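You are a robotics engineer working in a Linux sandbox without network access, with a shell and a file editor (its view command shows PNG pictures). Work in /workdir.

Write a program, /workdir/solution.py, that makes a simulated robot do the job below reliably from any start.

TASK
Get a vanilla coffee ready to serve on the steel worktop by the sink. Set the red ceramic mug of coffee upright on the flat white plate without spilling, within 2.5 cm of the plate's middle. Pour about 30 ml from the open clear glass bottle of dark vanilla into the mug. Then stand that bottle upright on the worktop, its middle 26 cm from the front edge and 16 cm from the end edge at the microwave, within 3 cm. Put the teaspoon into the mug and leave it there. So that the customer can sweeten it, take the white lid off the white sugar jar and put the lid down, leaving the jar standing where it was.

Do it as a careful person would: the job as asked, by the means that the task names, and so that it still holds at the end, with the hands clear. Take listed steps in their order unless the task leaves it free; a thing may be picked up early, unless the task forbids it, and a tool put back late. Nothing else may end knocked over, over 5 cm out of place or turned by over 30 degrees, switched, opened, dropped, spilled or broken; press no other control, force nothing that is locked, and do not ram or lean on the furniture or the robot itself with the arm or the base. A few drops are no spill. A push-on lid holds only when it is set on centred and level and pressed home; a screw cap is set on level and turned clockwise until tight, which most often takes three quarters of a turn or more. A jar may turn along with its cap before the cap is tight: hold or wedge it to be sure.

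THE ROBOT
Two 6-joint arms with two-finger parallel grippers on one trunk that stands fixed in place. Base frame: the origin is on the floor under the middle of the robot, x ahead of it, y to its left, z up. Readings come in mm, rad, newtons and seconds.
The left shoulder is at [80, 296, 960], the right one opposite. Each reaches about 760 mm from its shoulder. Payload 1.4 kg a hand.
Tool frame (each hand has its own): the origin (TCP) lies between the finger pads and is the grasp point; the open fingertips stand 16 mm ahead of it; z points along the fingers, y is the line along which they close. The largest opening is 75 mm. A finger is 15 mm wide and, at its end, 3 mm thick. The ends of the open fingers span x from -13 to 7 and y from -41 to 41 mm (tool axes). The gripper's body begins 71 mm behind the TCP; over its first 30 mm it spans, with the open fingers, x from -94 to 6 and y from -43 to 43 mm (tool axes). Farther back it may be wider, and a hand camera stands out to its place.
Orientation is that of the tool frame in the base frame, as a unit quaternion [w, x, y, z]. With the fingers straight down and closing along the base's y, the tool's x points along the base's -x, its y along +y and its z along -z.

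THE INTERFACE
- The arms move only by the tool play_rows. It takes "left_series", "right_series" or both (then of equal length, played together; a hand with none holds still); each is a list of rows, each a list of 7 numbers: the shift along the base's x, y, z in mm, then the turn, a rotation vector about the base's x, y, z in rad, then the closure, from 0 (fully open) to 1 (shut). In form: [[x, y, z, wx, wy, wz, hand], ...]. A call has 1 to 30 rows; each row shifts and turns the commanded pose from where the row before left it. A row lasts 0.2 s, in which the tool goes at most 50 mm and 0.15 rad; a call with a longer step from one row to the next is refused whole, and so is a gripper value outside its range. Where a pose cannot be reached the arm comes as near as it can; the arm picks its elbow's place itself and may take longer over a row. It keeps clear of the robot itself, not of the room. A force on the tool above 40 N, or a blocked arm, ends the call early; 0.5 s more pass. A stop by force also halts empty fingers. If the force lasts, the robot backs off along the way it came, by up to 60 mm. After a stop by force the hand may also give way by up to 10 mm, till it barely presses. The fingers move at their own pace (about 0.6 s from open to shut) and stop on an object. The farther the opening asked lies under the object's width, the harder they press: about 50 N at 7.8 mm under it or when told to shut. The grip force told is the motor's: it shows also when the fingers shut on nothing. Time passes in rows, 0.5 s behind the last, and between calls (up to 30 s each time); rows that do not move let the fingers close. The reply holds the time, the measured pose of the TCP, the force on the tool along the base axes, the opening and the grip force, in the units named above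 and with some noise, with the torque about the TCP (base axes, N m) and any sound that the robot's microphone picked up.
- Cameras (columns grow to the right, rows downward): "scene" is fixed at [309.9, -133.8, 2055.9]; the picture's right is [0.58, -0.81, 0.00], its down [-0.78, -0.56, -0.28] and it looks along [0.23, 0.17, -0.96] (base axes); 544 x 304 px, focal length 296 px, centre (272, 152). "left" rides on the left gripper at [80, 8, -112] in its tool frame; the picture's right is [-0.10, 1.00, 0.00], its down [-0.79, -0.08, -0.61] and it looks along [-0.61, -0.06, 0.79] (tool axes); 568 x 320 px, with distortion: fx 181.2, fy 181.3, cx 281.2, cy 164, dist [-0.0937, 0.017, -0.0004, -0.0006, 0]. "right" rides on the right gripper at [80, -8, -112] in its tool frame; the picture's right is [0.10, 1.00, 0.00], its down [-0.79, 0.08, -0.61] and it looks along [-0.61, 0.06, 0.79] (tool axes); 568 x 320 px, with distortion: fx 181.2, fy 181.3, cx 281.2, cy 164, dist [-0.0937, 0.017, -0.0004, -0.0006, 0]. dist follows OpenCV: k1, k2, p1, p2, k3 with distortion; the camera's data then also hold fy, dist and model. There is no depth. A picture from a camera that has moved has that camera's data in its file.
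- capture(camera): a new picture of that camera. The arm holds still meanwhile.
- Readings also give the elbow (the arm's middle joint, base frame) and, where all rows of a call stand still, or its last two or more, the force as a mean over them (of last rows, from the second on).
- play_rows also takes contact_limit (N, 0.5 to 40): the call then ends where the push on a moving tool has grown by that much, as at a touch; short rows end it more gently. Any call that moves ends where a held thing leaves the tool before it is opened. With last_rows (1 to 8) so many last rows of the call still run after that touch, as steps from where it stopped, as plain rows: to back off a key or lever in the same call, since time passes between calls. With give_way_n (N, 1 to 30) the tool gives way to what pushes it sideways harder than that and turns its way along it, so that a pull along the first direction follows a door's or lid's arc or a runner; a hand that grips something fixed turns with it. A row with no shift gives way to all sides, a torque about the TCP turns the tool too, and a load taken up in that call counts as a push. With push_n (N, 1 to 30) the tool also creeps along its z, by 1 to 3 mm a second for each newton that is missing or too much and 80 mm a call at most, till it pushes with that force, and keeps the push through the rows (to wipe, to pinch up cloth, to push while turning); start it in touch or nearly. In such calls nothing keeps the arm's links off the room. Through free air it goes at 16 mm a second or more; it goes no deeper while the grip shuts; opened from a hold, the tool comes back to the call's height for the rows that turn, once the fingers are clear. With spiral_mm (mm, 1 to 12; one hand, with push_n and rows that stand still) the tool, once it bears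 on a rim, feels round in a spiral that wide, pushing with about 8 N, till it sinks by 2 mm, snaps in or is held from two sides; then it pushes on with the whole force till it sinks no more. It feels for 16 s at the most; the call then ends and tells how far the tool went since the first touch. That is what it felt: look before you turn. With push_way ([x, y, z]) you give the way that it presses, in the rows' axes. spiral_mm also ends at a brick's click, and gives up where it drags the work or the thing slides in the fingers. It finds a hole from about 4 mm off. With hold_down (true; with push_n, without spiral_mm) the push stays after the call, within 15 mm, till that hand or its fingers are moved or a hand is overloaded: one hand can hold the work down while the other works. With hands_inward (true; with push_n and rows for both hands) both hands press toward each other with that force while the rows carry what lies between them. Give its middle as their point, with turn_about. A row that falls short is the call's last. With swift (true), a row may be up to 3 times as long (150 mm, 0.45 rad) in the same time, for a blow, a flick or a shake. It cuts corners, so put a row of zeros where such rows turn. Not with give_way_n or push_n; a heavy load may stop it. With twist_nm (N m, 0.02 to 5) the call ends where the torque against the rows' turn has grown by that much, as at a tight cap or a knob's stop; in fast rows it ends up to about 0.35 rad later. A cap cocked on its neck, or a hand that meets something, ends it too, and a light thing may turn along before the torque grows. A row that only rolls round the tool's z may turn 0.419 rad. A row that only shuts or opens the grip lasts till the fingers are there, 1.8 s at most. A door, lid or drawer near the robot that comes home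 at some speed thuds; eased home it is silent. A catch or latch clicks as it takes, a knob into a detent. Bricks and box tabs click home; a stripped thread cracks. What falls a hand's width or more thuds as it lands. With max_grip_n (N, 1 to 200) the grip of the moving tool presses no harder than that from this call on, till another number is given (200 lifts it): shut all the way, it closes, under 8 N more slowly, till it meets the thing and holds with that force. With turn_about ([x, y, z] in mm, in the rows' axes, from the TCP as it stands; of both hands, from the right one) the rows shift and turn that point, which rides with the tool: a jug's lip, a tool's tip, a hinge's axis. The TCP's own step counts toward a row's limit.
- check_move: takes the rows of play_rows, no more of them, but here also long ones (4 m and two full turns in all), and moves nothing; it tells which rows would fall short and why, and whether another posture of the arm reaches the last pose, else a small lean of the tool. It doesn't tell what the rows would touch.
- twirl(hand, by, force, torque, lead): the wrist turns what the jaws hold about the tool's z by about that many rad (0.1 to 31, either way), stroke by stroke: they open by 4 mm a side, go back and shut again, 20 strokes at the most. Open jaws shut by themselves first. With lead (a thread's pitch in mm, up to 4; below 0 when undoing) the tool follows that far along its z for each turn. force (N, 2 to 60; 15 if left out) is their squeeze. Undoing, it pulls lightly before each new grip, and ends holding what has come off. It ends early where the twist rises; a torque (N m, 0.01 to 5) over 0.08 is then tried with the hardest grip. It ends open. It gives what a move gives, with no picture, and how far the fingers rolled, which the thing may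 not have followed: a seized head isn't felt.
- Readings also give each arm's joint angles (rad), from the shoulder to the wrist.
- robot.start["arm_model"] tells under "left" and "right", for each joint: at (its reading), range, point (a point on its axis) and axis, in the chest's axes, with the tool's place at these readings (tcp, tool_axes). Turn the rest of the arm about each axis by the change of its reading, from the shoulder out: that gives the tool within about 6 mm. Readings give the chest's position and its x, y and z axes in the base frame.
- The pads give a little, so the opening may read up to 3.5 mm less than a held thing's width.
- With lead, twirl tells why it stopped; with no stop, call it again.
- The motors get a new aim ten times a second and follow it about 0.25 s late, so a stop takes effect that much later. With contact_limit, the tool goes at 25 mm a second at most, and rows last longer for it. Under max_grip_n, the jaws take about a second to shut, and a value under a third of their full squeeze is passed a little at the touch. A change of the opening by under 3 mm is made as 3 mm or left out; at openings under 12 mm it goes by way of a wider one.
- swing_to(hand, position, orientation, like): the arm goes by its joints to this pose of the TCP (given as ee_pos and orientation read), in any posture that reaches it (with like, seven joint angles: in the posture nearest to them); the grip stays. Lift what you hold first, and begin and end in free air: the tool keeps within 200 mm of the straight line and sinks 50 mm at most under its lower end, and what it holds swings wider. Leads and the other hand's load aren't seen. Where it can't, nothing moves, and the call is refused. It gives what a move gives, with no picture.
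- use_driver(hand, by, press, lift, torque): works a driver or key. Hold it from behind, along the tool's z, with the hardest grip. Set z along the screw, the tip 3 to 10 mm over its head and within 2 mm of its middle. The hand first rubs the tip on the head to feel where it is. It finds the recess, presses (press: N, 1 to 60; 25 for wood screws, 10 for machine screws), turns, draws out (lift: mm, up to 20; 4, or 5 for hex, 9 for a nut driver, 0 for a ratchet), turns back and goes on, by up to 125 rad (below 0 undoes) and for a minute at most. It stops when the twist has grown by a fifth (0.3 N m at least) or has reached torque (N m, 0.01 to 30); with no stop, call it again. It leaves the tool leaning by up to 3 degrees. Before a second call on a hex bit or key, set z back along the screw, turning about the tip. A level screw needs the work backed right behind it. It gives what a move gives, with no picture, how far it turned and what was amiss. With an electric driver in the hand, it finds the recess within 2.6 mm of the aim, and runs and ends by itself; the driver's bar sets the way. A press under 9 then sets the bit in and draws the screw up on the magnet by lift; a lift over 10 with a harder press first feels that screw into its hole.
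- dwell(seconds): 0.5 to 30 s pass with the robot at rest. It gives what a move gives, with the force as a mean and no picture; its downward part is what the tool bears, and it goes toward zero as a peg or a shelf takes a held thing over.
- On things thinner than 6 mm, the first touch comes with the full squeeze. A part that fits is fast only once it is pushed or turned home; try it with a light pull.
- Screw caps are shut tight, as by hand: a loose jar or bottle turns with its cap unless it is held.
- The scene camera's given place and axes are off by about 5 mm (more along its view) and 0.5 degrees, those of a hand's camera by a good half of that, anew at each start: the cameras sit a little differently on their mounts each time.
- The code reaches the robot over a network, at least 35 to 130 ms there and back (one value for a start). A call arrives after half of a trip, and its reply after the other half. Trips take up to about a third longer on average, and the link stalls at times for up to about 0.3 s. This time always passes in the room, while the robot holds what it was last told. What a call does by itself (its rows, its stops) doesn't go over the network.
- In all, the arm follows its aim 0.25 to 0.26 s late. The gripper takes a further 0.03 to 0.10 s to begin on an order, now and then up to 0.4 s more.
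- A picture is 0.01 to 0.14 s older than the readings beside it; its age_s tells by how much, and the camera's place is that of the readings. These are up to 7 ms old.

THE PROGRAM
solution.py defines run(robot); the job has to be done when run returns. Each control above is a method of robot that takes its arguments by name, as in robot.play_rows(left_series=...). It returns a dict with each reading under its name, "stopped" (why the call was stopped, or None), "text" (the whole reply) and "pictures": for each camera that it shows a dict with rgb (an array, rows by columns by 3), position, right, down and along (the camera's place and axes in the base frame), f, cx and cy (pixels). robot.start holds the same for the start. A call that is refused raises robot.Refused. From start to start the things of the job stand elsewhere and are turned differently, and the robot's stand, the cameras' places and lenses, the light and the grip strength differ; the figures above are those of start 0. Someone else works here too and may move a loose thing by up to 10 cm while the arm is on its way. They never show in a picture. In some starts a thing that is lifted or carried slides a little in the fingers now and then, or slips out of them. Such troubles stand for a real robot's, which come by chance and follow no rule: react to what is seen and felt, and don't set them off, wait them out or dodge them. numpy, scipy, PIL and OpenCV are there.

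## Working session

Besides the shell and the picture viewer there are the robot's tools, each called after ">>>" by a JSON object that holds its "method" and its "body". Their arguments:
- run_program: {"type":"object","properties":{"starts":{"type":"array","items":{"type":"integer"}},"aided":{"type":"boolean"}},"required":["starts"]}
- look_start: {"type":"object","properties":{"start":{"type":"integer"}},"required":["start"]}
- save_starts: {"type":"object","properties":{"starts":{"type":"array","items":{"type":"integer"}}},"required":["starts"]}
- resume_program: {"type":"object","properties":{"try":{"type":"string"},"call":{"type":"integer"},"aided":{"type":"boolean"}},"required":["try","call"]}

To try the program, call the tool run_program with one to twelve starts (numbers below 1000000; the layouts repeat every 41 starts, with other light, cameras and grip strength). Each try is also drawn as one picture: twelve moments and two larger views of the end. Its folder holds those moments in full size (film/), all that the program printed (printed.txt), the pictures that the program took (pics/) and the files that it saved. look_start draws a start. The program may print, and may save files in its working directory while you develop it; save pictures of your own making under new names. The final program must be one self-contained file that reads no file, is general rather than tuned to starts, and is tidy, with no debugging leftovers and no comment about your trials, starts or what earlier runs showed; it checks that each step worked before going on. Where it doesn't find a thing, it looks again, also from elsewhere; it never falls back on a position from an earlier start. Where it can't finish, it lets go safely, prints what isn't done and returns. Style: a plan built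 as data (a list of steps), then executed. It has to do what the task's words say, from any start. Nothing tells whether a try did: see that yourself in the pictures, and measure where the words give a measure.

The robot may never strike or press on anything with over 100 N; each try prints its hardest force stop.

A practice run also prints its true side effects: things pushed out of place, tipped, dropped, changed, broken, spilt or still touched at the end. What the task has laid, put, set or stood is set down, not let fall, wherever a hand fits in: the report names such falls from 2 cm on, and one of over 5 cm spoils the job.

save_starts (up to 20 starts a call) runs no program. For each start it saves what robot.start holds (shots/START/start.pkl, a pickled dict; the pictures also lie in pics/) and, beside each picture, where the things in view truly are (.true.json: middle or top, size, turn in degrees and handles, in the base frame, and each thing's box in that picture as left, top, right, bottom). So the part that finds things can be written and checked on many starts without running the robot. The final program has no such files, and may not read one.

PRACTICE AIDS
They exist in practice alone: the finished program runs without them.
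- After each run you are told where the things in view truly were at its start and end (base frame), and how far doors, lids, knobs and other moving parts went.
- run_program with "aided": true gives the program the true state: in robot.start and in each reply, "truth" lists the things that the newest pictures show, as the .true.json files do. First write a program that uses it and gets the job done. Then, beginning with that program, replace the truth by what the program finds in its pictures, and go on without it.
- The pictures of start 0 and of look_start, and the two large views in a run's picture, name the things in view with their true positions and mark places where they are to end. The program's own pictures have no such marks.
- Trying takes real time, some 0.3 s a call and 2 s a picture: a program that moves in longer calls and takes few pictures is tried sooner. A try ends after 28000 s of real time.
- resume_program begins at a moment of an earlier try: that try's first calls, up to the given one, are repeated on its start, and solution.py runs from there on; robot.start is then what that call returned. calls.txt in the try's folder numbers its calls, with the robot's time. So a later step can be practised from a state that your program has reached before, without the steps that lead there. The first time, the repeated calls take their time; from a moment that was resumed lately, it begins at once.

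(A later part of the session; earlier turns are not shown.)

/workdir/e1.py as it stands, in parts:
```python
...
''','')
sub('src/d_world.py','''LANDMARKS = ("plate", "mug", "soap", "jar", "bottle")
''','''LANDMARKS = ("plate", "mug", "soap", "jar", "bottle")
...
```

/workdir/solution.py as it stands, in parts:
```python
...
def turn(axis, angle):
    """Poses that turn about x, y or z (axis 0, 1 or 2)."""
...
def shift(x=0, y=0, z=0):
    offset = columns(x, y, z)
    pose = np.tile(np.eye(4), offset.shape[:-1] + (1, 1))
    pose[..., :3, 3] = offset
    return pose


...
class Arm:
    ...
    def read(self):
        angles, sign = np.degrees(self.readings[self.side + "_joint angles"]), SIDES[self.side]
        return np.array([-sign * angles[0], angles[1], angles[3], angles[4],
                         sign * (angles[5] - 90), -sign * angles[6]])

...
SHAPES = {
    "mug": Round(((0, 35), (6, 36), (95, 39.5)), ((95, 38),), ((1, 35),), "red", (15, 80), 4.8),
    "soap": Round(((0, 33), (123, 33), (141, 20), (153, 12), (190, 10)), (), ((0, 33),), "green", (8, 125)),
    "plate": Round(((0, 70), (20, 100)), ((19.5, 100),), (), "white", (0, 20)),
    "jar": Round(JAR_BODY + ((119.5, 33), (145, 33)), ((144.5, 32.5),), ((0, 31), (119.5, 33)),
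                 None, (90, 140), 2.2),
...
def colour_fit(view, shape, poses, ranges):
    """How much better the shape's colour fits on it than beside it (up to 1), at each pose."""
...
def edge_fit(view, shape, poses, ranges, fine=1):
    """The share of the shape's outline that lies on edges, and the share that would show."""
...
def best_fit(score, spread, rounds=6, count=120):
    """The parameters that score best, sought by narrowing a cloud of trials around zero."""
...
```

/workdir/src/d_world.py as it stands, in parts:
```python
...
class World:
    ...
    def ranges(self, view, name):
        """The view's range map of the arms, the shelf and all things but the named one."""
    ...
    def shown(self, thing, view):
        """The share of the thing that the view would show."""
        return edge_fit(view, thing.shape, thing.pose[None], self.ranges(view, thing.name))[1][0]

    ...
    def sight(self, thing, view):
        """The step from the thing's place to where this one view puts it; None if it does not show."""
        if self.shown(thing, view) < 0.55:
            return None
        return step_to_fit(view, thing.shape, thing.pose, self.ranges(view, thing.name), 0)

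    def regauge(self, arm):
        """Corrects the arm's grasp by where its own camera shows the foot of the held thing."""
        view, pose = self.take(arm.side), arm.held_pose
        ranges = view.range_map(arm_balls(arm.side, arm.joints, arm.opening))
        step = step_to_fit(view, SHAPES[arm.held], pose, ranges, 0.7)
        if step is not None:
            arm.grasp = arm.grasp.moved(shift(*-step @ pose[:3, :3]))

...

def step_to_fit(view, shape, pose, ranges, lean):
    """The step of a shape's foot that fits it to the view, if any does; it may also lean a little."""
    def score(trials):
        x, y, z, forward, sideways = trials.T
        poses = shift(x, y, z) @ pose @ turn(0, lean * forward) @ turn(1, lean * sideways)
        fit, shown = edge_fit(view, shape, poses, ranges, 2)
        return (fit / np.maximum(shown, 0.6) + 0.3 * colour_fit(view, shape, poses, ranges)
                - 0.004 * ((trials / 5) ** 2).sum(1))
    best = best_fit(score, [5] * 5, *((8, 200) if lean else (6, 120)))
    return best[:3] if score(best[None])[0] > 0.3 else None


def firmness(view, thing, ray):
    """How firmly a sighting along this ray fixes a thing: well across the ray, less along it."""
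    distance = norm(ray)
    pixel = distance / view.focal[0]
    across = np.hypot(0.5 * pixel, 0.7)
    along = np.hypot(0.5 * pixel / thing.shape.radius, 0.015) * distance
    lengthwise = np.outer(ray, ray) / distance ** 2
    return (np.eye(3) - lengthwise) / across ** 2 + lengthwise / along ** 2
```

```bash
cd /workdir && cat src/f_job.py
```

```text
# ---------------------------------------------------------------- handling things

VIEWPOINTS = ((10, 0, 62, 83, -35, 38), (-35, 8, 60, 83, 20, -25))
OTHER_VIEWPOINTS = ((-5, 22, 85, 80, -25, 25), (-25, 25, 88, 80, 10, -10))


class Hands:
    """Finds, takes, carries and sets down things with either arm."""

    def __init__(self, robot):
        self.arms = both_arms(robot, dict(robot.start))
        self.world = World(robot, self.arms)
        self.jar = "jar"            # the sugar jar's name: "open jar" once its lid is off
        self.lost = set()           # what has left the fingers without being set down
        self.in_place = set()       # what has been seen at its goal and not been taken since
        self.sure = False           # whether all has gone as planned since the last survey
        self.wall = None            # how the held bottle last looked from its hand
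        self.first_places = {}      # where each thing stood when it was first touched

    def in_sight(self, name):
        return name in self.world.things and self.world.things[name].seen

    def place_of(self, name):
        if not self.in_sight(name):
            raise Trouble(f"the {name} is not in sight")
        return self.world.things[name].pose

    def sought(self):
        held = {arm.held for arm in self.arms.values()}
        return ({"plate", "mug", "bottle", "spoon", self.jar} | self.lost) - held

    def missing(self):
        return sorted(name for name in self.sought() if not self.in_sight(name))

    def knows_places(self):
        """After any trouble the places count as unknown, as soon as the hands are free to look."""
        busy = any(arm.held for arm in self.arms.values())
        return not self.missing() and (self.sure or busy)

    def survey(self):
        """Looks over the worktop from several viewpoints, and from more if something is missing."""
        world = self.world
        if world.things:
            self.clear_hands()
        else:
            for arm in self.arms.values():
                rise = straight(arm.pose, shift(z=1110 - arm.pose[2, 3]) @ arm.pose, 5)[1:]
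                arm.follow(np.vstack([solve_joints(arm.side, rise)[0], mirrored(arm.side, HOME)]))
        world.views = [world.take(camera) for camera in world.cameras]
        for viewpoints in (VIEWPOINTS, OTHER_VIEWPOINTS):
            for arm in self.arms.values():
                for joints in viewpoints:
                    arm.follow(mirrored(arm.side, joints))
                    world.views.append(world.take(arm.side))
                arm.follow(mirrored(arm.side, HOME))
            world.find_all(self.sought() | BYSTANDERS)
            self.check_lid()
            self.sure = not self.missing()
            if self.sure:
                return
        raise Trouble("not found: " + ", ".join(self.missing()))

    def proceed(self, arm, way, pace, toward):
        """Follows joints; on the way toward a thing it stops to see that this is still in place."""
        places = origin(tool_pose(arm.side, way))
        stops = [np.argmax(norm(places - places[-1], axis=1) < left) for left in (170, 80) if toward]
        for part in filter(len, np.split(way, stops)):
            arm.follow(part, pace)
            self.steady(arm, 5 if arm.grasp and (part[-1] == way[-1]).all() else 10)
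            if toward and self.world.look("scene" if arm.held else arm.side, toward):
                raise Trouble("something has been moved")

    def travel(self, arm, joints, toward=None):
        way = free_route(Space(self.world, arm, max(arm.opening, arm.gap), arm.load), joints)
        self.proceed(arm, way, 0.5 if arm.held else 0.85, toward)

    def carry(self, arm, tool, toward=None):
        """Goes to a tool pose with the held thing low and upright."""
        if not arm.pull or arm.held_pose[2, 3] < TOP + 12:
            self.lift(arm)
        tools = level_route(Space(self.world, arm, arm.opening, arm.load), tool)
        self.proceed(arm, solve_joints(arm.side, tools)[0], 0.35, toward)

    def feel(self, arm):
        if arm.held and not arm.feels_thing():
            raise Trouble(f"the {arm.held} has left the fingers")

    def steady(self, arm, within):
        """Lets the hand come to rest; what it holds has to be there still, and to hang free."""
        self.feel(arm)
        arm.settle(within)
        if arm.held and arm.held_pose[2, 3] < TOP + 70 and arm.pose[2, 3] > arm.wanted[2, 3] + within + 1:
            arm.relax()
            self.note_slide(arm, arm.held_pose[2, 3] - TOP)

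    def note_slide(self, arm, slide, most=8):
        """Allows for how far the held thing has slid down; more than a little calls for a new plan."""
        if abs(slide) > most:
            arm.grasp = arm.grasp.moved(shift(z=slide))
            raise Trouble(f"the {arm.held} has slid in the fingers")

    def close_on(self, name, choice):
        """Brings the chosen hand to a thing and shuts it; tells the thing's pose as the hand saw it."""
        merit, arm, grasp = choice
        if not possible(merit):
            raise Trouble(f"no hand can take the {name}")
        arm.gap = grasp.opening
        self.travel(arm, solve_joints(arm.side, self.place_of(name) @ grasp.standoff)[0], name)
        pose = self.world.close_up(self.world.things[name], self.world.latest(arm.side))
        self.first_places.setdefault(name, self.place_of(name))
        arm.grasp = grasp
        _, halfway, there = pose @ straight(grasp.standoff, grasp.tool, 3)
        arm.shift_to(halfway, 0.3)
        arm.settle(3)
        if name == "spoon":
            arm.touch_down(there)
        else:
            arm.shift_to(there, 0.25)
            arm.settle(3)
        arm.grip(0)
        if not arm.feels_thing():
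            arm.relax()     # fingers that press on something may stick before they are shut
        if not arm.feels_thing():
            raise Trouble(f"the fingers have missed the {name}")
        return pose

    def pick(self, name, choice):
        self.close_on(name, choice)
        choice.arm.held = self.world.things.pop(name).name
        self.lost.discard(name)
        self.in_place.discard(name)
        if name == "bottle":
            self.wall = self.world.held_wall(choice.arm)
        self.lift(choice.arm)
        return choice.arm

    def lift(self, arm):
        """Takes the weight of the held thing and raises it a little."""
        arm.pull = SHAPES[arm.held].weight
        arm.shift_to(arm.held_pose @ arm.grasp.lifted, 0.25)
        self.steady(arm, 8)

    def holding(self, name, use, anew=False):
        """Gets a thing into a hand so that it is fit for a use, if need be by way of a handier place."""
        world, use = self.world, cache(use)
        for arm in self.arms.values():
            if arm.held == name:
                if not anew and possible(np.ravel(use(arm, arm.grasp))[0]):
                    return arm
                self.put_aside(arm, use)
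        self.clear_hands()
        for relays_left in (2, 1, 0):
            pose, choice = self.place_of(name), choose(world, name, use)
            if choice.merit >= 5 or "jar" in name or not relays_left:
                break
            merit, spot = relay(world, name, pose, takings(world, name), use)
            if not possible(merit) or merit < choice.merit + 5:
                break
            self.set_down(self.pick(name, choose(world, name, partial(reach, world, name, spot))), spot)
            self.review()
        return self.pick(name, choice)

    def stand(self, name, goal, toward=None):
        """Stands a thing at a goal, turned as is handiest."""
        arm = self.holding(name, lambda *how: standings(self.world, name, goal, *how)[0].max(1))
        merits, poses = standings(self.world, name, goal, arm, arm.grasp)
        self.set_down(arm, poses[merits[0].argmax()], toward)

    def lower(self, arm, goal, toward=None):
        """Carries the held thing to a pose and lowers it until it stands."""
        if arm.held == "spoon" and arm.held_pose[2, 2] < 0.9:       # it hangs, and has to be turned level
            self.travel(arm, solve_joints(arm.side, goal @ arm.grasp.lifted)[0])
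        else:
            self.carry(arm, goal @ arm.grasp.lifted, toward)
        if arm.held == "mug":
            self.world.regauge(arm)
        arm.touch_down(goal @ arm.grasp.tool)

    def set_down(self, arm, goal, toward=None):
        self.lower(arm, goal, toward)
        self.let_go(arm, goal)

    def place_aside(self, arm, use=lambda arm, grasp: COMFORT):
        """A place close by where the held thing can be taken anew for a use; None if there is none."""
        merit, spot = relay(self.world, arm.held, arm.held_pose, [(UNSPUN, arm, arm.grasp)], use)
        return spot if possible(merit) else None

    def put_aside(self, arm, *use):
        spot = self.place_aside(arm, *use)
        if spot is None:
            raise Trouble(f"there is no place for the {arm.held}")
        self.set_down(arm, spot)
        self.review()

    def let_go(self, arm, pose):
        """Opens the fingers and backs away; what was held is taken to be at the pose."""
        arm.relax()
        if arm.held:
            self.world.put(arm.held, pose)
        arm.held = None
        arm.grip(arm.grasp.opening)
        away, arm.grasp = arm.held_pose @ arm.grasp.standoff, None
        arm.shift_to(away, 0.3)

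    def landing(self, arm):
        """Where to look first for a thing that has left this hand."""
        pose = arm.held_pose
        if arm.held == "spoon" and apart(pose, self.world.things["mug"].pose) < 35:
            return pose
        return shift(*origin(pose)[:2], TOP) @ turn(2, bearing(*pose[:2, 0]))

    def park(self):
        """Takes the empty hands off whatever they are at, and out of the way."""
        for arm in self.arms.values():
            if arm.grasp and not (arm.held and arm.feels_thing()):
                self.lost |= {arm.held} - {None}
                self.let_go(arm, self.landing(arm))
        for arm in self.arms.values():
            if not arm.held and np.abs(arm.joints - mirrored(arm.side, HOME)).max() > 12:
                arm.gap = WIDEST
                self.travel(arm, mirrored(arm.side, HOME))

    def review(self):
        """Gets the empty hands out of the way and looks at everything."""
        self.park()
        self.world.look()
        self.check_lid()

    def check_lid(self):
        """A lid that is lost may still be on the jar."""
        if "lid" in self.lost and self.jar in self.world.things:
            self.jar = self.world.identify(self.jar, ("jar", "open jar"))
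            if self.jar == "jar":
                self.lost.remove("lid")
                self.world.things.pop("lid", None)

    def clear_hands(self):
        self.park()
        for arm in self.arms.values():
            if arm.held:
                self.put_aside(arm)


# ---------------------------------------------------------------- the job

VANILLA = 30.0                  # ml
DRIP, FLOW = 4.0, 5.0           # ml that leave the bottle at each dip, and for each further degree
BOTTLE_GOAL = (260, -160)       # from the worktop's corner


class Job(Hands):
    """The steps of the job, each with the test that tells whether it is done."""

    def __init__(self, robot):
        super().__init__(robot)
        self.poured = 0.0
        self.dry_tilt = 79.0    # up to this tilt nothing is expected to leave the bottle
        self.eyes = []          # from where the coffee has been watched

    def stands_at(self, name, goal, within):
        """Whether a thing is at its goal; once it has been seen there, it takes more to doubt it."""
        if not self.in_sight(name) or name in self.lost:
            return False
        if miss_of(name, self.place_of(name), goal) > within + 10 * (name in self.in_place):
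            return False
        self.in_place.add(name)
        return True

    def set_mug(self):
        self.stand("mug", shift(*origin(self.place_of("plate"))[:2], TOP + PLATE_FLOOR), "plate")

    def mug_is_set(self):
        return self.in_sight("plate") and self.stands_at("mug", self.place_of("plate"), 21)

    def pour(self):
        """Takes the bottle to the mug, and the other hand to where its camera sees the coffee."""
        world, mug = self.world, self.place_of("mug")

        def planner():
            watching = {arm: lookouts(world, arm, self.eyes) for arm in self.arms.values()}
            return cache(partial(plan_pour, world, watching))

        def use(arm, grasp):
            onward = reach(world, "bottle", self.bottle_goal(), arm, grasp).max()
            return plan(arm, grasp).merit - 4 * (not possible(onward))
        plan = planner()
        arm = self.holding("bottle", use, anew=True)
        if self.place_of("mug") is not mug:
            plan = planner()
        watcher, (merit, tools, lookout) = arm.other, plan(arm, arm.grasp)
        if not possible(merit):
            raise Trouble("there is no way to pour while the other hand watches")
        self.carry(arm, tools(0), "mug")
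        grasped, self.wall = self.wall, world.held_wall(arm)
        self.note_slide(arm, slide_between(grasped, self.wall, 30, 76, 50), 5)
        self.travel(watcher, lookout, "mug")
        self.eyes.append(origin(watcher.pose @ watcher.mount))
        watched = world.close_up(world.things["mug"], world.latest(watcher.side))
        self.dose(arm, tools, lambda: coffee_depths(world.take(watcher.side), watched))

    def check_bottle(self, arm):
        """Looks whether the bottle has slid, by the parts of it that pouring does not change."""
        wall = self.world.held_wall(arm)
        slide = max(slide_between(self.wall, wall, *band, 25) for band in ((-4, 16), (54, 80)))
        self.note_slide(arm, slide, 4)

    def dose(self, arm, tools, depths):
        """Tips the bottle a little farther each time, and measures what has come out.

        Under the bottle the coffee lies in shadow and is stirred up: there it only shows that
        something has landed. How much that was is read with the bottle drawn away.
        """
        before, earlier, tilt = depths(), self.poured, self.dry_tilt
        self.gauge(earlier + coffee_gain(before, before))
        while not self.is_poured():
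            so_far, flowing = self.poured, self.poured > earlier + 3
            step = np.clip((VANILLA - DRIP - so_far) / FLOW, *((0.5, 2.25) if flowing else (1, 3)))
            try:
                arm.slide(tools(np.linspace(0, tilt - 7, 12)), 0.6)
                shaded = None if flowing else depths()
                while tilt < TILTS[-1]:
                    tilt += step
                    arm.settle(8)
                    arm.slide(tools(np.array([tilt])), 0.7)
                    arm.slide(tools(np.array([tilt - 7])), 1.0)
                    self.feel(arm)
                    if flowing or not coffee_gain(shaded, depths()) < 2:
                        break
            finally:
                arm.slide(tools(np.linspace(tilt - 7, 0, 16)), 0.6)
                self.gauge(earlier + coffee_gain(before, depths()))
            gained = self.poured > so_far + 2.5
            if gained:
                self.dry_tilt = tilt - 9
            self.check_bottle(arm)
            if not self.is_poured() and (flowing and not gained or tilt >= TILTS[-1]):
                raise Trouble("nothing more arrives in the mug; the bottle may have turned in the fingers")

    def gauge(self, poured):
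        if np.isnan(poured):
            raise Trouble("the coffee's level does not show")
        self.poured = max(self.poured, poured)

    def is_poured(self):
        return self.poured > VANILLA - 4

    def bottle_goal(self):
        return shift(*(self.world.corner + BOTTLE_GOAL), TOP)

    def stand_bottle(self):
        self.stand("bottle", self.bottle_goal())

    def bottle_stands(self):
        return self.in_sight("bottle") and self.stands_at("bottle", self.bottle_goal(), 18)

    def dip_spoon(self):
        world = self.world
        self.place_of("mug")
        if self.in_sight("spoon"):
            world.bare_mug = world.take("scene")
        arm = self.holding("spoon", lambda arm, grasp: dippings(world, arm, grasp)[0].max())
        merits, spoons = dippings(world, arm, arm.grasp)
        spoon = spoons[merits.argmax()]
        self.travel(arm, solve_joints(arm.side, shift(z=RIM_CLEARANCE) @ spoon @ arm.grasp.tool)[0], "mug")
        arm.touch_down(spoon @ arm.grasp.tool)
        self.feel(arm)
        if arm.held_pose[2, 3] > spoon[2, 3] + 35:
            raise Trouble("the spoon has not gone into the mug")
        self.let_go(arm, spoon)

    def spoon_is_in(self):
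        return self.world.spoon_is_in()

    def open_jar(self):
        """One hand holds the jar down, where both can get at it, and the other takes the lid off."""
        world = self.world
        self.clear_hands()
        stood = self.place_of("jar")
        place, hold, pull = plan_opening(world, stood)
        holder, puller, carried = hold.arm, pull.arm, apart(place, stood) > 1
        self.close_on("jar", hold)
        if carried:
            holder.held = world.things.pop("jar").name
            world.kept_free = holder.balls()
            self.lower(holder, place)
            holder.relax()
            self.note_slide(holder, holder.held_pose[2, 3] - TOP - 4)
            holder.held = None
            world.put("jar", place, True)
        self.clear_lid(holder)
        self.pull_lid(holder, puller, self.close_on("jar", pull))
        puller.held, puller.grasp = "lid", puller.grasp.moved(shift(z=-LID_SEAT))
        del world.things["jar"]
        holder.held = self.jar = "open jar"
        if carried:
            holder.relax()
        else:
            self.let_go(holder, place)

    def clear_lid(self, holder):
        """Grips the jar less deeply for as long as the fingers' upper edges are caught on its lid."""
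        for _ in range(3):
            if holder.opening > WAIST:
                holder.grip(WIDEST)
                holder.shift_to(shift(*-5 * holder.pose[:2, 2]) @ holder.wanted, 0.25)
                holder.settle(3)
                holder.grip(0)
        if not holder.feels_thing():
            raise Trouble("the fingers have missed the jar")

    def pull_lid(self, holder, puller, jar):
        """Pulls at the lid, harder and harder, and lifts it clear of the jar."""
        def spread():
            return puller.pose[2, 3] - holder.pose[2, 3]
        shut = spread()
        self.lost.add("lid")        # until it is felt in the fingers, clear of the jar
        for force, arm in product((6, 9, 12, 15, 18), (holder, puller)):
            arm.bear(force if arm is puller else -force)
            if "heard: pop" in arm.readings["text"] or spread() > shut + 12:
                break
        puller.pull = SHAPES["lid"].weight
        puller.slide(jar @ puller.grasp.lifted, 0.3)
        puller.settle(10)
        if spread() < shut + 25 or not puller.feels_thing():
            raise Trouble("the lid has not come off in the fingers")
        self.lost.remove("lid")

    def jar_is_open(self):
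        return self.jar == "open jar"

    def lay_lid(self):
        arm = self.holding("lid", lambda arm, grasp: COMFORT)
        if arm.other.held and self.place_aside(arm) is None:
            self.return_jar()
            self.review()
        self.put_aside(arm)

    def lid_lies(self):
        return "lid" in self.world.things and "lid" not in self.lost

    def return_jar(self):
        place = self.first_places["jar"]
        self.world.kept_free = NO_BALLS
        self.set_down(self.holding(self.jar, partial(reach, self.world, self.jar, place)), place)

    def jar_is_back(self):
        return "jar" not in self.first_places or self.stands_at(self.jar, self.first_places["jar"], 20)


Step = namedtuple("Step", "words do is_done")
PLAN = [
    Step("find the things", Job.survey, Job.knows_places),
    Step("set the mug on the plate", Job.set_mug, Job.mug_is_set),
    Step("pour 30 ml of vanilla into the mug", Job.pour, Job.is_poured),
    Step("stand the bottle in its place", Job.stand_bottle, Job.bottle_stands),
    Step("put the teaspoon into the mug", Job.dip_spoon, Job.spoon_is_in),
    Step("take the lid off the sugar jar", Job.open_jar, Job.jar_is_open),
    Step("put the lid down", Job.lay_lid, Job.lid_lies),
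    Step("leave the jar where it was", Job.return_jar, Job.jar_is_back),
]
TRIES = 14


def attempt(robot, job, words, action):
    try:
        action(job)
    except (Trouble, robot.Refused) as trouble:
        job.sure = False
        print(f"Trouble ({words}): {trouble}")


def run(robot):
    """Works on the first step that is not done, looks at the outcome, and so on to the end."""
    job, tries = Job(robot), Counter()
    while step := next((step for step in PLAN if tries[step] < TRIES and not step.is_done(job)), None):
        tries[step] += 1
        attempt(robot, job, step.words, step.do)
        if step is not PLAN[0]:
            attempt(robot, job, "look at the outcome", Job.review)
    attempt(robot, job, "let go", Job.clear_hands)
    undone = [step.words for step in PLAN[1:] if not step.is_done(job)]
    print("Not done: " + "; ".join(undone) if undone else "All is done.")
```

```bash
cd /workdir && python - <<'E'
p='src/d_world.py'
s=open(p).read()
old=s[s.index("def step_to_fit("):s.index("def firmness(")]
new='''def step_to_fit(view, shape, pose, ranges, held=False):
    """The step of a shape's foot that fits it to the view, if any does. A held thing may be farther off,
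    and may lean."""
    lean, doubt, effort = (0.7, np.array([14, 14, 8, 8, 8]), (12, 1000)) if held else (0, 5, (6, 120))

    def score(trials):
        x, y, z, forward, sideways = trials.T
        poses = shift(x, y, z) @ pose @ turn(0, lean * forward) @ turn(1, lean * sideways)
        fit, shown = edge_fit(view, shape, poses, ranges, 2)
        return (fit / np.maximum(shown, 0.6) + 0.3 * colour_fit(view, shape, poses, ranges)
                - 0.004 * ((trials / doubt) ** 2).sum(1))
    best = best_fit(score, [12, 12, 7, 7, 7] if held else [5] * 5, *effort)
    return best[:3] if score(best[None])[0] > 0.3 else None


'''
new=new.replace("effort","labour")
s=s.replace(old,new)
s=s.replace("self.ranges(view, thing.name), 0)","self.ranges(view, thing.name))")
s=s.replace("step_to_fit(view, SHAPES[arm.held], pose, ranges, 0.7)","step_to_fit(view, SHAPES[arm.held], pose, ranges, held=True)")
open(p,'w').write(s)
E
grep -n "step_to_fit" src/*.py; bash build.sh; awk 'length>110' solution.py; cat off.py | head -80; cat offall.sh; nproc
```

```text
src/d_world.py:192:        return step_to_fit(view, thing.shape, thing.pose, self.ranges(view, thing.name))
src/d_world.py:198:        step = step_to_fit(view, SHAPES[arm.held], pose, ranges, held=True)
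src/d_world.py:296:def step_to_fit(view, shape, pose, ranges, held=False):
        out["pictures"] = {c: {**p, "rgb": cv2.imencode(".png", np.ascontiguousarray(p["rgb"]))[1].tobytes()} for c, p in (reply.get("pictures") or {}).items()}
            info.update(side=a.side, aim=np.array(f.f_locals["commands"][-1]), before=np.array(a.command), lead=np.array(a.lead), offsets=a.offsets.copy(),
                        arms={s: dict(held=a.held, grasp=a.grasp and a.grasp.tool, joints=a.joints, opening=a.opening) for s, a in w.arms.items()})
"""offline planner test with a kinematic fake"""
from dv import *
import dv,pickle,io,contextlib
class Fake:
    class Refused(Exception): pass
    def __init__(s,lay):
        s.start=pickle.load(open(f'shots/{lay}/start.pkl','rb'));s.n=0;s.rows=0;s.notes=[]
    def play_rows(s,**kw):
        (k,rows),=kw.items();side=k.split('_')[0];a=s.job.arms[side];rows=np.array(rows);s.n+=1;s.rows+=len(rows)
        assert len(rows)<=30 and norm(rows[:,:3],axis=1).max()<=50 and norm(rows[:,3:6],axis=1).max()<=.15,(len(rows),norm(rows[:,:3],axis=1).max(),norm(rows[:,3:6],axis=1).max())
        q=sys._getframe(1).f_locals['commands'][-1]-a.lead-a.give(a.target)
        f=sys._getframe(1);st=[]
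        while f: st.append(f.f_code.co_name);L=f.f_locals if f.f_code.co_name=='touch_down' else None;f=f.f_back;q=a.read if L and 'depth' in L else q
        if 'open_jar' in st and 'bear' in st and a.pull>8: q=a.read+[0,-3,0,0,0,0]
        sg=SIDES[side];ang=np.radians([-sg*q[0],q[1],0,q[2],q[3],90+sg*q[4],-sg*q[5]])
        op=a.gap if a.gap>0 else (np.mean(a.grasp.width) if a.grasp else 0)
        return {side+'_joint angles':ang,side+'_opening':op,'stopped':None,'text':''}
def sim(lay,seed=0,jit=8):
    rng=np.random.default_rng(seed*100+lay);T=layout(lay);r=Fake(lay);j=Job(r);r.job=j;w=j.world
    c=np.array(T['brown vanilla cap']['centre'][:2])+[-150,70];w.corner=c
    for n in('plate','mug','jar','bottle','spoon','cap'):
        t=T[NAMES[n]];w.put(n,shift(*(truepos(t,n)+rng.uniform(-jit,jit,2)*(n!='cap')*(seed>0)),TOP)@turn(2,t['yaw'] if n in('mug','spoon') else 0),True)
    w.put('soap',shift(*(c+[550,-600]),TOP),True);w.put('bowl',shift(*(c+[500,-380]),TOP),True)
    tag=''
    if seed>=100:
        for _ in range(int(seed//100)):
            n=rng.choice(['plate','mug','jar','bottle','spoon']);t=w.things[n]
            for k in range(500):
                an=rng.uniform(0,360);p=shift(*(rng.uniform(50,100)*np.array([cos(an),sin(an)])))@t.pose
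                own=placed(p,np.vstack([t.shape.posts(),HANDLE_POSTS]) if n=='mug' else t.shape.posts())
                oth=np.vstack([placed(x.pose,x.shape.posts()) for x in w.things.values() if x is not t]+([placed(w.things['mug'].pose,HANDLE_POSTS)] if n!='mug' else [])+([[(*(c+BOTTLE_GOAL),0,25)]] if n!='bottle' else []))
                if ball_gaps(own*(1,1,0,1),oth*(1,1,0,1))>15 and w.on_worktop(own[:,0],own[:,1],own[:,3]).all() and min(norm(origin(p)[:2]-(80,s*296)) for s in(-1,1))<(680 if n=='plate' else 750):
                    t.pose=p;tag+=f'[{n}{origin(p)[:2].round()}]';break
    for a in j.arms.values():
        a.offsets=rng.normal(size=6)*[.6,.7,.9,2,2.5,3]*(seed>0);a.follow(mirrored(a.side,HOME))
    def look(*a):
        for t in w.things.values(): t.seen=True
        return False
    w.held_wall=lambda a:0;dv.slide_between=lambda *a:0;w.look=look;w.regauge=lambda a:None;w.latest=lambda c:None;w.take=lambda c:None;w.close_up=lambda t,v:t.pose
    d=[50.]
    def cd(v,m): d[0]-=2;return np.full(20,d[0])
    dv.coffee_depths=cd
    out=[];pk=j.close_on
    def close_on(name,ch):
        if ch.arm: out.append(f"{name[:3]}{ch.arm.side[0].upper()}{np.degrees(np.arcsin(-ch.grasp.tool[2,2])):.0f}:{ch.merit:.0f}")
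        return pk(name,ch)
    j.close_on=close_on
    t=time.time()
    try:
        for st in PLAN[1:]:
            if not st.is_done(j): st.do(j);j.review()
            assert st.is_done(j),st.words
    except Trouble as e: out.append('FAIL '+st.words[:12]+': '+str(e))
    return j,f"{lay:2d} "+tag+' '.join(out)+f" | {r.n} {r.rows} {time.time()-t:.0f}s"
def main():
    seed=int(sys.argv[1])
    for lay in map(int,sys.argv[2:]): print(sim(lay,seed)[1],flush=True)
def top(w,extra=(),side=False,size=1.0):
    """top view (x up, y left) of things and ball sets"""
    im=np.full((int(700*size),int(1000*size),3),255,np.uint8)
    def P(x,y): return (int((550-y)*size),int((850-x)*size))
    for p in posts_of(w,None): cv2.circle(im,P(p[0],p[1]),int(p[3]*size),(0,0,0),2 if p[2]>TOP+50 else 1)
    cv2.line(im,P(w.corner[0],w.corner[1]),P(w.corner[0],-500),(0,0,0));cv2.line(im,P(w.corner[0],w.corner[1]),P(900,w.corner[1]),(0,0,0))
    for B,c in extra:
        for b in B.reshape(-1,4): cv2.circle(im,P(b[0],b[1]),int(b[3]*size),c,1)
    return im
def staged(lay,seed=0,upto='mug'):
    rng=np.random.default_rng(seed*100+lay);T=layout(lay);r=Fake(lay);j=Job(r);r.job=j;w=j.world
    c=np.array(T['brown vanilla cap']['centre'][:2])+[-150,70];w.corner=c
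    for n in('plate','mug','jar','bottle','spoon','cap'):
        t=T[NAMES[n]];w.put(n,shift(*truepos(t,n),TOP)@turn(2,t['yaw'] if n in('mug','spoon') else 0),True)
    w.put('soap',shift(*(c+[550,-600]),TOP),True);w.put('bowl',shift(*(c+[500,-380]),TOP),True)
    for a in j.arms.values(): a.follow(mirrored(a.side,HOME))
    if upto: w.put('mug',shift(*origin(w.things['plate'].pose)[:2],TOP+9)@turn(2,120),True)
    return j,w,*j.arms.values()
def why(sp,poses):
    q,room=solve_joints(sp.arm.side,poses,sp.arm.offsets)
    if room.min()<.3:
        i=room.argmin();d=np.minimum(q[i]-LOWEST,HIGHEST-q[i]);return f'j{d.argmin()+1}' if d.min()<.3 else 'far%.0f'%-room.min()
    B=arm_balls(sp.arm.side,q,sp.opening,sp.load).reshape(-1,4);P=B.T[:3];g={}
export OMP_NUM_THREADS=1 OPENBLAS_NUM_THREADS=1
python off.py $1 $(seq 0 20) > /tmp/o1.txt 2>&1 &
python off.py $1 $(seq 21 40) > /tmp/o2.txt 2>&1; wait; cat /tmp/o1.txt /tmp/o2.txt
2
```

```bash
cd /workdir && cat src/c_see.py
```

```text
# ---------------------------------------------------------------- pictures

TOP = 910.0     # the worktop's height


class Camera:
    """A camera and its errors: its turn and shift on the mount, then its arm's joint offsets."""

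    def __init__(self, name, arm=None):
        self.name, self.arm = name, arm
        self.spread = np.array([0.2] * 3 + [2] * 3 + [0.6, 0.7, 0.9, 2, 2.5, 3] if arm else
                               [0.4] * 3 + [4, 4, 8])
        self.errors = np.zeros(len(self.spread))

    def correct(self, change):
        self.errors = self.errors + change
        if self.arm:
            self.arm.offsets = self.errors[6:]

    def locate(self, told):
        """The true pose for a told one, and how each error turns it and shifts it."""
        frames = []
        if self.arm:
            read = solve_joints(self.name, told @ inv(self.arm.mount))[0]
            frames = joint_frames(self.name, read + self.arm.misreading(read))
            told = frames[-1] @ self.arm.mount
        pose = told @ shift(*self.errors[3:6]) @ twist(self.errors[:3])
        axes = [frame[:3, axis] for frame, axis in zip(frames, JOINT_AXES)]
        swings = [np.radians(np.cross(axis, origin(pose) - origin(frame)))
                  for axis, frame in zip(axes, frames)]
        return (pose, np.column_stack([pose[:3, :3], np.zeros((3, 3))] + axes),
                np.column_stack([np.zeros((3, 3)), pose[:3, :3]] + swings))


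class View:
    """One picture with its camera's pose, its edges and its colours."""

    def __init__(self, camera, picture, screens):
        self.camera, self.told = camera, camera_pose(picture)
        self.focal = np.array([picture["f"], picture.get("fy", picture["f"])])
        self.centre = np.array([picture["cx"], picture["cy"]])
        self.lens = np.array(picture.get("dist", np.zeros(5)), float)
        self.rgb = picture["rgb"].astype(np.float32)
        self.height, self.width = self.rgb.shape[:2]
        self.locate()
        self.rays = self.pixel_rays(4)
        self.screened = self.range_map(screens)
        self.edges, self.colours = edge_map(self.rgb), colour_maps(self.rgb)
        self.segments = self.lines()
        self.shadows = {}       # the range maps of what may hide other things

    def locate(self):
        self.pose, self.turns, self.shifts = self.camera.locate(self.told)

    def pixel_rays(self, step):
        rows, across = np.mgrid[:self.height:step, :self.width:step] + (step - 1) / 2
        matrix = np.column_stack([np.vstack([np.diag(self.focal), (0, 0)]), (*self.centre, 1)])
        flat = cv2.undistortPointsIter(columns(across, rows).reshape(-1, 1, 2), matrix, self.lens,
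                                       None, None, (cv2.TERM_CRITERIA_COUNT, 30, 0))
        rays = columns(*flat.reshape(*rows.shape, 2).transpose(2, 0, 1), 1)
        return rays / norm(rays, axis=-1, keepdims=True)

    def range_map(self, balls):
        """For every fourth pixel, how far it is to the nearest of the balls."""
        balls = placed(inv(self.pose), balls)
        balls = balls[norm(balls[:, :3], axis=1) > balls[:, 3] + 10]
        along = self.rays @ balls[:, :3].T
        hit = (along > 0) & ((balls[:, :3] ** 2).sum(1) - along ** 2 < (balls[:, 3] + 3) ** 2)
        ranges = np.where(hit, along, 1e4).min(-1, initial=1e4).astype(np.float32)
        return cv2.erode(cv2.morphologyEx(ranges, cv2.MORPH_OPEN, np.ones((5, 5))), np.ones((2, 2)))

    def project(self, points):
        """The pixel columns and rows of points that are given in the camera's frame."""
        depth = np.maximum(points[..., 2], 1)
        x, y = np.clip(points[..., 0] / depth, -4, 4), np.clip(points[..., 1] / depth, -4, 4)
        k1, k2, p1, p2, k3 = self.lens
        square = x * x + y * y
        gain = 1 + square * (k1 + square * (k2 + square * k3)) + 2 * (p1 * y + p2 * x)
        return (self.focal[0] * (x * gain + p2 * square) + self.centre[0],
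                self.focal[1] * (y * gain + p1 * square) + self.centre[1])

    def shows(self, points, across, rows, ranges):
        inside = (across > 2) & (across < self.width - 3) & (rows > 2) & (rows < self.height - 3)
        screen = ranges[np.clip(rows / 4, 0, ranges.shape[0] - 1).astype(int),
                        np.clip(across / 4, 0, ranges.shape[1] - 1).astype(int)]
        return inside & (points[..., 2] > 20) & (screen ** 2 > np.einsum("...i,...i", points, points))

    def lines(self):
        """The straight edges: their planes' normals, their middles' rays, their lengths in px."""
        focal = 1.1 * self.focal[0]
        half = np.array([self.width, self.height]) * (0.67 if self.lens.any() else 0.55)
        rows, across = np.mgrid[-half[1]:half[1], -half[0]:half[0]]
        grey = sampled(cv2.GaussianBlur(self.rgb.mean(2), (0, 0), 0.5),
                       *self.project(columns(across, rows, focal)))
        light = np.log(grey + 25)
        detail = np.tanh(4 * (light - cv2.GaussianBlur(light, (0, 0), 6)))
        found = cv2.createLineSegmentDetector().detect((128 + 126 * detail).astype(np.uint8))[0]
        ends = (np.zeros((0, 2, 2)) if found is None else found.reshape(-1, 2, 2)) - half
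        lengths = norm(ends[:, 0] - ends[:, 1], axis=1)
        rays = columns(ends[..., 0], ends[..., 1], focal)
        middles = rays.mean(1) / norm(rays.mean(1), axis=1, keepdims=True)
        normals = np.cross(rays[:, 0], rays[:, 1])
        keep = (lengths > 12) & self.shows(5000 * middles, *self.project(5000 * middles), self.screened)
        return normals[keep] / norm(normals[keep], axis=1, keepdims=True), middles[keep], lengths[keep]

    def squareness(self, slack):
        """The turn by which the straight edges miss the base's axes, and how firmly they tell it."""
        normals, middles, lengths = self.segments
        normals = normals @ self.pose[:3, :3].T
        sines = np.sqrt(np.maximum(1 - (middles @ self.pose[:3, :3].T) ** 2, 0.05))
        line, axis = np.arange(len(normals)), np.abs(normals / sines).argmin(1)
        miss = np.degrees(normals / sines)[line, axis]
        slope = np.cross(normals, np.eye(3)[axis]) / sines[line, axis, None]
        weight = (np.minimum(lengths, 120) / 19 / (1 + (miss / np.hypot(slack, 15 / lengths)) ** 2)) ** 2
        doubt = inv(slope.T @ (slope * weight[:, None]) + 1e-6 * np.eye(3))
        return doubt @ slope.T @ (weight * miss), inv(doubt + 0.25 ** 2 * np.eye(3))


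def sampled(image, across, rows):
    """The image's values at a two-dimensional array of places."""
    return cv2.remap(image, across.astype(np.float32), rows.astype(np.float32),
                     cv2.INTER_LINEAR, borderMode=cv2.BORDER_REPLICATE)


def edge_map(rgb):
    """Per pixel, the edge's strength times (cos, sin) of twice its normal's angle."""
    light = np.log(cv2.GaussianBlur(rgb, (0, 0), 0.6) + 20)
    dx, dy = (cv2.Scharr(light, cv2.CV_32F, *order) / 32 for order in ((1, 0), (0, 1)))
    doubled = np.dstack([(dx * dx - dy * dy).mean(2), (2 * dx * dy).mean(2)])
    strength = np.sqrt(norm(doubled, axis=2, keepdims=True)) + 1e-6
    sharp = doubled / (strength * (strength + 0.035))
    return 0.6 * sharp + 0.6 * cv2.GaussianBlur(sharp, (0, 0), 1.8)


def colour_maps(rgb):
    """Per pixel, how well (0 to 1) it fits each colour's name."""
    smooth = cv2.GaussianBlur(rgb, (0, 0), 0.7) + 8
    level = smooth.mean(2)
    plain = (level > 50) & (level < 235)
    cast = np.median((smooth / level[..., None])[plain], axis=0) if plain.any() else np.ones(3)
    red, green, blue = np.log(smooth / cast.astype(np.float32)).transpose(2, 0, 1)
    light = np.log(level) - cv2.blur(np.log(level), (61, 61))
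    speck = np.maximum(*(cv2.morphologyEx(np.log(level), kind, np.ones((13, 13)))
                         for kind in (cv2.MORPH_TOPHAT, cv2.MORPH_BLACKHAT)))

    def rising(value, low, high):
        return np.clip((value - low) / (high - low), 0, 1)

    tinted = rising(np.maximum(np.abs(red - green), np.abs(green - blue)), 0.12, 0.3)
    return {"red": rising(red - np.maximum(green, blue), 0.3, 0.7),
            "green": rising(green - np.maximum(red, blue), 0.15, 0.45),
            "beige": rising(green - blue, 0.04, 0.16) * (1 - rising(np.abs(red - green), 0.15, 0.3)),
            "white": rising(light, -0.3, 0.5) * (1 - tinted),
            "dark": rising(-light, 0.1, 0.8),
            "speck": cv2.GaussianBlur(rising(speck, 0.06, 0.25), (0, 0), 0.8)}


# ---------------------------------------------------------------- the things' shapes

@dataclass(frozen=True)
class Round:
    """A thing that is round about its z, with its foot at z = 0."""
    profile: tuple          # (height, radius) from the foot up
    rims: tuple             # (height, radius) of circles that show from above
    bands: tuple            # (height, radius) of circles that show on the near side
    colour: str
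    coloured: tuple         # between these heights
    weight: float = 0.0     # N

    @property
    def height(self):
        return self.profile[-1][0]

    @property
    def radius(self):
        return max(radius for _, radius in self.profile)

    def radius_at(self, height):
        return np.interp(height, *zip(*self.profile))

    def posts(self):
        """Upright cylinders that enclose it, as (x, y, top, radius)."""
        if self.profile[-1][1] < 0.5 * self.radius:     # it has a neck
            return columns(0, 0, (0.75 * self.height, self.height), (self.radius, 0.7 * self.radius))
        return columns(0, 0, [self.height], self.radius)

    def balls(self):
        """Balls that fill it."""
        size = min(self.radius, self.height / 2, 16)
        balls = []
        for height in np.linspace(size, self.height - size, int(np.ceil(self.height / size / 1.5))):
            radius = self.radius_at(height + size / 2)
            for ring in np.arange(max(radius - size, 0), -1e-6, -2.5 * size):
                angles = np.linspace(0, 360, int(ring / 3.5) + 1, endpoint=False)
                balls.append(columns(ring * cos(angles), ring * sin(angles), height, min(size, radius)))
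        return np.vstack(balls)

    def outline(self, eye, fine):
        """Points and tangents of the edges seen from the eye, and which of them face it."""
        toward, away, up = bearing(eye[:, :1], eye[:, 1:2]), norm(eye[:, :2], axis=1)[:, None], eye[:, 2:]
        parts = []
        count = int(self.height / 14 * fine) if self.height > 25 else 0
        heights = (np.arange(count) + 0.5) / max(count, 1) * self.height
        radii = self.radius_at(heights)
        slopes = (self.radius_at(heights + 2) - self.radius_at(heights - 2)) / 4
        graze = (radii + slopes * (up - heights)) / np.maximum(away, 1)
        for sign in (-1, 1):
            angle = toward + sign * np.degrees(np.arccos(np.clip(graze, -1, 1)))
            x, y = cos(angle), sin(angle)
            parts.append((columns(radii * x, radii * y, heights), columns(slopes * x, slopes * y, 1),
                          np.abs(graze) < 0.95))
        for height, radius in self.rims + self.bands:
            count = int(np.clip(radius / 2.5, 8, 28) * fine)
            rim = (height, radius) in self.rims
            angle = np.linspace(-180, 180, count, endpoint=False) if rim else np.linspace(-70, 70, count // 2)
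            x, y = cos(toward + angle), sin(toward + angle)
            facing = (away * cos(angle) > 1.3 * radius) | (rim & (up > height))
            parts.append((columns(radius * x, radius * y, height), columns(-y, x, 0), facing))
        return [np.concatenate(part, 1) for part in zip(*parts)]

    def patches(self, eye):
        """Points on its coloured surface, and points just beside it."""
        toward = bearing(eye[:, :1], eye[:, 1:2])
        if self.height < 25:
            heights, angles = combos([self.height], np.arange(0, 360, 45))
            on, off = 0.8 * self.radius, self.radius + 10
            beside = angles
        else:
            heights, angles = combos(np.linspace(*self.coloured, 3), [-40, -15, 15, 40])
            on, off = self.radius_at(heights), self.radius_at(heights) + 10
            beside = 90 * np.sign(angles)
        return (columns(on * cos(toward + angles), on * sin(toward + angles), heights),
                columns(off * cos(toward + beside), off * sin(toward + beside), heights))


class Spoon:
    """The teaspoon: its bowl's middle is over the origin and its handle runs along -x."""
    # Along, half width and height of its edge, from the bowl's tip to the handle's end.
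    edge = np.array([(22, 0, 10), (19, 7, 10), (10, 12.5, 9.5), (-3, 14.7, 9), (-16, 12.5, 9.5),
                     (-26, 5, 11.5), (-35, 2.7, 13), (-50, 3, 10.5), (-70, 3.3, 7), (-90, 4.2, 4),
                     (-112, 5.5, 2), (-118, 2, 2)], float)
    height, radius, colour, weight = 14, 15, "speck", 0.2

    def at(self, along):
        return np.array([np.interp(-along, -self.edge[:, 0], column) for column in self.edge.T]).T

    def posts(self):
        return np.array([(x, 0, 13, 8 if x < -20 else 15) for x in range(6, -118, -20)], float)

    def balls(self):
        along, width, height = self.at(np.array([12, 0, -12, *range(-28, -119, -11)])).T
        return columns(along, 0, np.maximum(height - 2, width * 0.8), np.maximum(width * 0.8, 4))

    def outline(self, eye, fine):
        along = np.concatenate([np.linspace(21, -23, 6 * fine), np.linspace(-34, -114, 7 * fine)])
        sides = np.array([(1, 1, 1), (1, -1, 1)])[:, None]
        points = (self.at(along) * sides).reshape(-1, 3)
        tangents = ((self.at(along + 1) - self.at(along - 1)) * sides).reshape(-1, 3)
        return points, tangents / norm(tangents, axis=1)[:, None], np.ones((len(eye), len(points)))

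    def patches(self, eye):
        on = [(16, 0), (7, 10), (7, -10), (-10, 10), (-10, -10), (-3, 0),
              (-35, 0), (-55, 0), (-75, 0), (-90, 0), (-102, 0), (-113, 0)]
        off = [(40, 0), (55, 0), (-138, 0), (-153, 0), (22, 30), (22, -30), (-20, 28), (-20, -28),
               (-60, 22), (-60, -22), (-105, 20), (-105, -20)]
        return (columns(along, across, self.at(along)[:, 2])
                for along, across in map(np.transpose, (on, off)))


JAR_BODY = ((0, 31), (5, 31.5), (42, 31.5), (57, 24.3), (85, 22.4), (118, 28.2))
SPOON_BOWL = Round(((0, 14), (7, 14)), (), (), "speck", (0, 7))
SHAPES = {
    "mug": Round(((0, 35), (6, 36), (95, 39.5)), ((95, 38),), ((1, 35),), "red", (15, 80), 4.8),
    "soap": Round(((0, 33), (123, 33), (141, 20), (153, 12), (190, 10)), (), ((0, 33),), "green", (8, 125)),
    "plate": Round(((0, 70), (20, 100)), ((19.5, 100),), (), "white", (0, 20)),
    "jar": Round(JAR_BODY + ((119.5, 33), (145, 33)), ((144.5, 32.5),), ((0, 31), (119.5, 33)),
                 None, (90, 140), 2.2),
    "bowl": Round(((0, 36), (8, 36), (33, 62.5), (50, 69.5), (66, 75.5)), ((66, 75.5),), ((0, 36),),
                  None, (35, 62)),
    "bottle": Round(((0, 23.5), (4, 24.5), (90, 24.5), (110, 22), (128, 15), (140, 11.5), (154, 11.5)),
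                    ((154, 11),), ((1, 23.5), (18.5, 24.5), (70, 24.5)), "beige", (25, 64), 2.1),
    "spoon": Spoon(),
    "cap": Round(((0, 14.5), (16, 14.5)), ((16, 14.5),), ((0, 14.5),), "dark", (0, 16)),
    "open jar": Round(JAR_BODY + ((135, 28.5),), ((135, 28),), ((0, 31),), None, (0, 0), 2.0),
    "lid": Round(((0, 33), (25.5, 33)), ((25, 32.5),), ((0, 33),), "white", (5, 22), 0.2),
}
MUG_RIM, MUG_FLOOR, PLATE_FLOOR, LID_SEAT = 95.0, 7.0, 9.0, 119.5      # heights
HANDLE_POSTS = np.array([(50, 0, 88, 11), (66, 0, 88, 11)], float)      # in the mug's frame
HANDLE_BALLS = columns((50, 66, 70, 62, 47), 0, (80, 72, 55, 36, 26), 9)


def eye_in(local):
    """Where the camera is in a thing's frame, given that frame's poses in the camera's."""
    return -np.einsum("nij,ni->nj", local[:, :3, :3], origin(local))


def colour_fit(view, shape, poses, ranges):
    """How much better the shape's colour fits on it than beside it (up to 1), at each pose."""
    if not shape.colour:
        return np.zeros(len(poses))
    local = inv(view.pose) @ poses
    on, off = (placed(local, patch) for patch in shape.patches(eye_in(local)))
    colour, pixels = view.colours[shape.colour], view.project(on)
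    contrast = sampled(colour, *pixels) - sampled(colour, *view.project(off))
    return (contrast * view.shows(on, *pixels, ranges)).mean(1)


def edge_fit(view, shape, poses, ranges, fine=1):
    """The share of the shape's outline that lies on edges, and the share that would show."""
    local = inv(view.pose) @ poses
    points, tangents, facing = shape.outline(eye_in(local), fine)
    ahead, points = placed(local, points + tangents), placed(local, points)
    across, rows = view.project(points)
    dx, dy = np.subtract(view.project(ahead), (across, rows))
    edge = sampled(view.edges, across, rows)
    fit = (edge[..., 0] * (dy * dy - dx * dx) - edge[..., 1] * 2 * dx * dy) / (dx * dx + dy * dy + 1e-9)
    weight = facing * view.shows(points, across, rows, ranges) / np.maximum(facing.sum(1), 1)[:, None]
    return (weight * fit).sum(1), weight.sum(1)


def best_fit(score, spread, rounds=6, count=120):
    """The parameters that score best, sought by narrowing a cloud of trials around zero."""
    random = np.random.default_rng(0)
    middle, cloud = np.zeros(len(spread)), np.diag(np.square(spread, dtype=float))
    for _ in range(rounds):
        trials = random.multivariate_normal(middle, cloud, count)
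        best = trials[np.argsort(-score(trials))[:count // 8]]
        cloud = 0.8 * (best - middle).T @ (best - middle) / len(best) + 0.03 * cloud
        middle = best.mean(0)
    return middle


def worktop_edge(views, axis, places, span):
    """Where the plain worktop begins, going inward through the places along x or y (axis 0, 1)."""
    along, inward = np.meshgrid(np.linspace(*span, 80), places, indexing="ij")
    grid = columns(inward, along, TOP) if axis == 0 else columns(along, inward, TOP)
    votes = np.zeros(len(places))
    for view in views:
        points = placed(inv(view.pose), grid)
        pixels = view.project(points)
        light = np.log(sampled(view.rgb, *pixels).mean(2) + 15)
        step = np.tanh(ndimage.gaussian_filter1d(light, 1.5, axis=1, order=1) / 0.03)
        shown = view.shows(points, *pixels, view.screened)
        line = (step * shown).sum(0) / (shown.sum(0) + 15)
        beyond = np.roll(ndimage.maximum_filter1d(np.abs(line), 25), -20)
        votes += ndimage.gaussian_filter1d(np.maximum(np.maximum(line, -0.6 * line) - beyond, 0), 2)
    return places[votes.argmax()]


def bottle_wall(view, pose):
    """The fine pattern on the bottle's wall toward -x, in rows of 1 mm from 20 mm under its foot."""
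    angle, height = np.meshgrid(np.arange(124, 237, 2), np.arange(-20, 86))
    points = placed(inv(view.pose) @ pose, columns(24.5 * cos(angle), 24.5 * sin(angle), height))
    light = np.log(sampled(view.rgb, *view.project(points)).mean(2) + 20)
    return light - cv2.GaussianBlur(light, (0, 0), 5)


def slide_between(before, after, low, high, most):
    """By how many mm what lay between two heights in one such pattern lies lower in another."""
    fits = cv2.matchTemplate(after, before[low + 20:high + 20, 10:-10], cv2.TM_CCOEFF_NORMED).max(1)
    slides = low + 20 - np.arange(len(fits))
    return slides[np.argmax(fits - np.abs(slides) / 500 - (np.abs(slides) > most))]


def mug_bore(depth):
    """The mug's inner radius at a depth under its rim."""
    return 35.7 - 0.035 * depth


def coffee_depths(view, mug):
    """How far under the rim the dark coffee meets the pale far wall, all along it; NaN if hidden."""
    eye = origin(inv(mug) @ view.pose)
    depth, angle = np.meshgrid(np.arange(12, 75, 0.1), bearing(*-eye[:2]) + np.linspace(-60, 60, 61))
    wall = columns(mug_bore(depth) * cos(angle), mug_bore(depth) * sin(angle), MUG_RIM - depth)
    at_rim = wall + (eye - wall) * (depth / (eye[2] - wall[..., 2]))[..., None]
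    points = placed(inv(view.pose) @ mug, wall)
    pixels = view.project(points)
    shown = (norm(at_rim[..., :2], axis=-1) < mug_bore(0) - 2) & view.shows(points, *pixels, view.screened)
    light = ndimage.gaussian_filter(sampled(view.rgb, *pixels).mean(2), (0.7, 3))
    mean = ndimage.uniform_filter1d(light, 40)
    above, below = np.roll(mean, 40, 1), np.roll(mean, -25, 1)
    edge = (light < 0.68 * above) & (below < 0.55 * above) & (depth > 20)
    edge &= ndimage.minimum_filter1d(shown, 60)
    return np.where(edge.any(1), depth[0, edge.argmax(1)], np.nan)


def coffee_gain(before, after):
    """How many ml lie between two readings of the coffee's depths; NaN if too little of it shows."""
    both = ~np.isnan(before + after)
    if both.sum() < 8:
        return np.nan
    return np.median((np.pi * mug_bore((before + after) / 2) ** 2 * (before - after))[both]) / 1000
```

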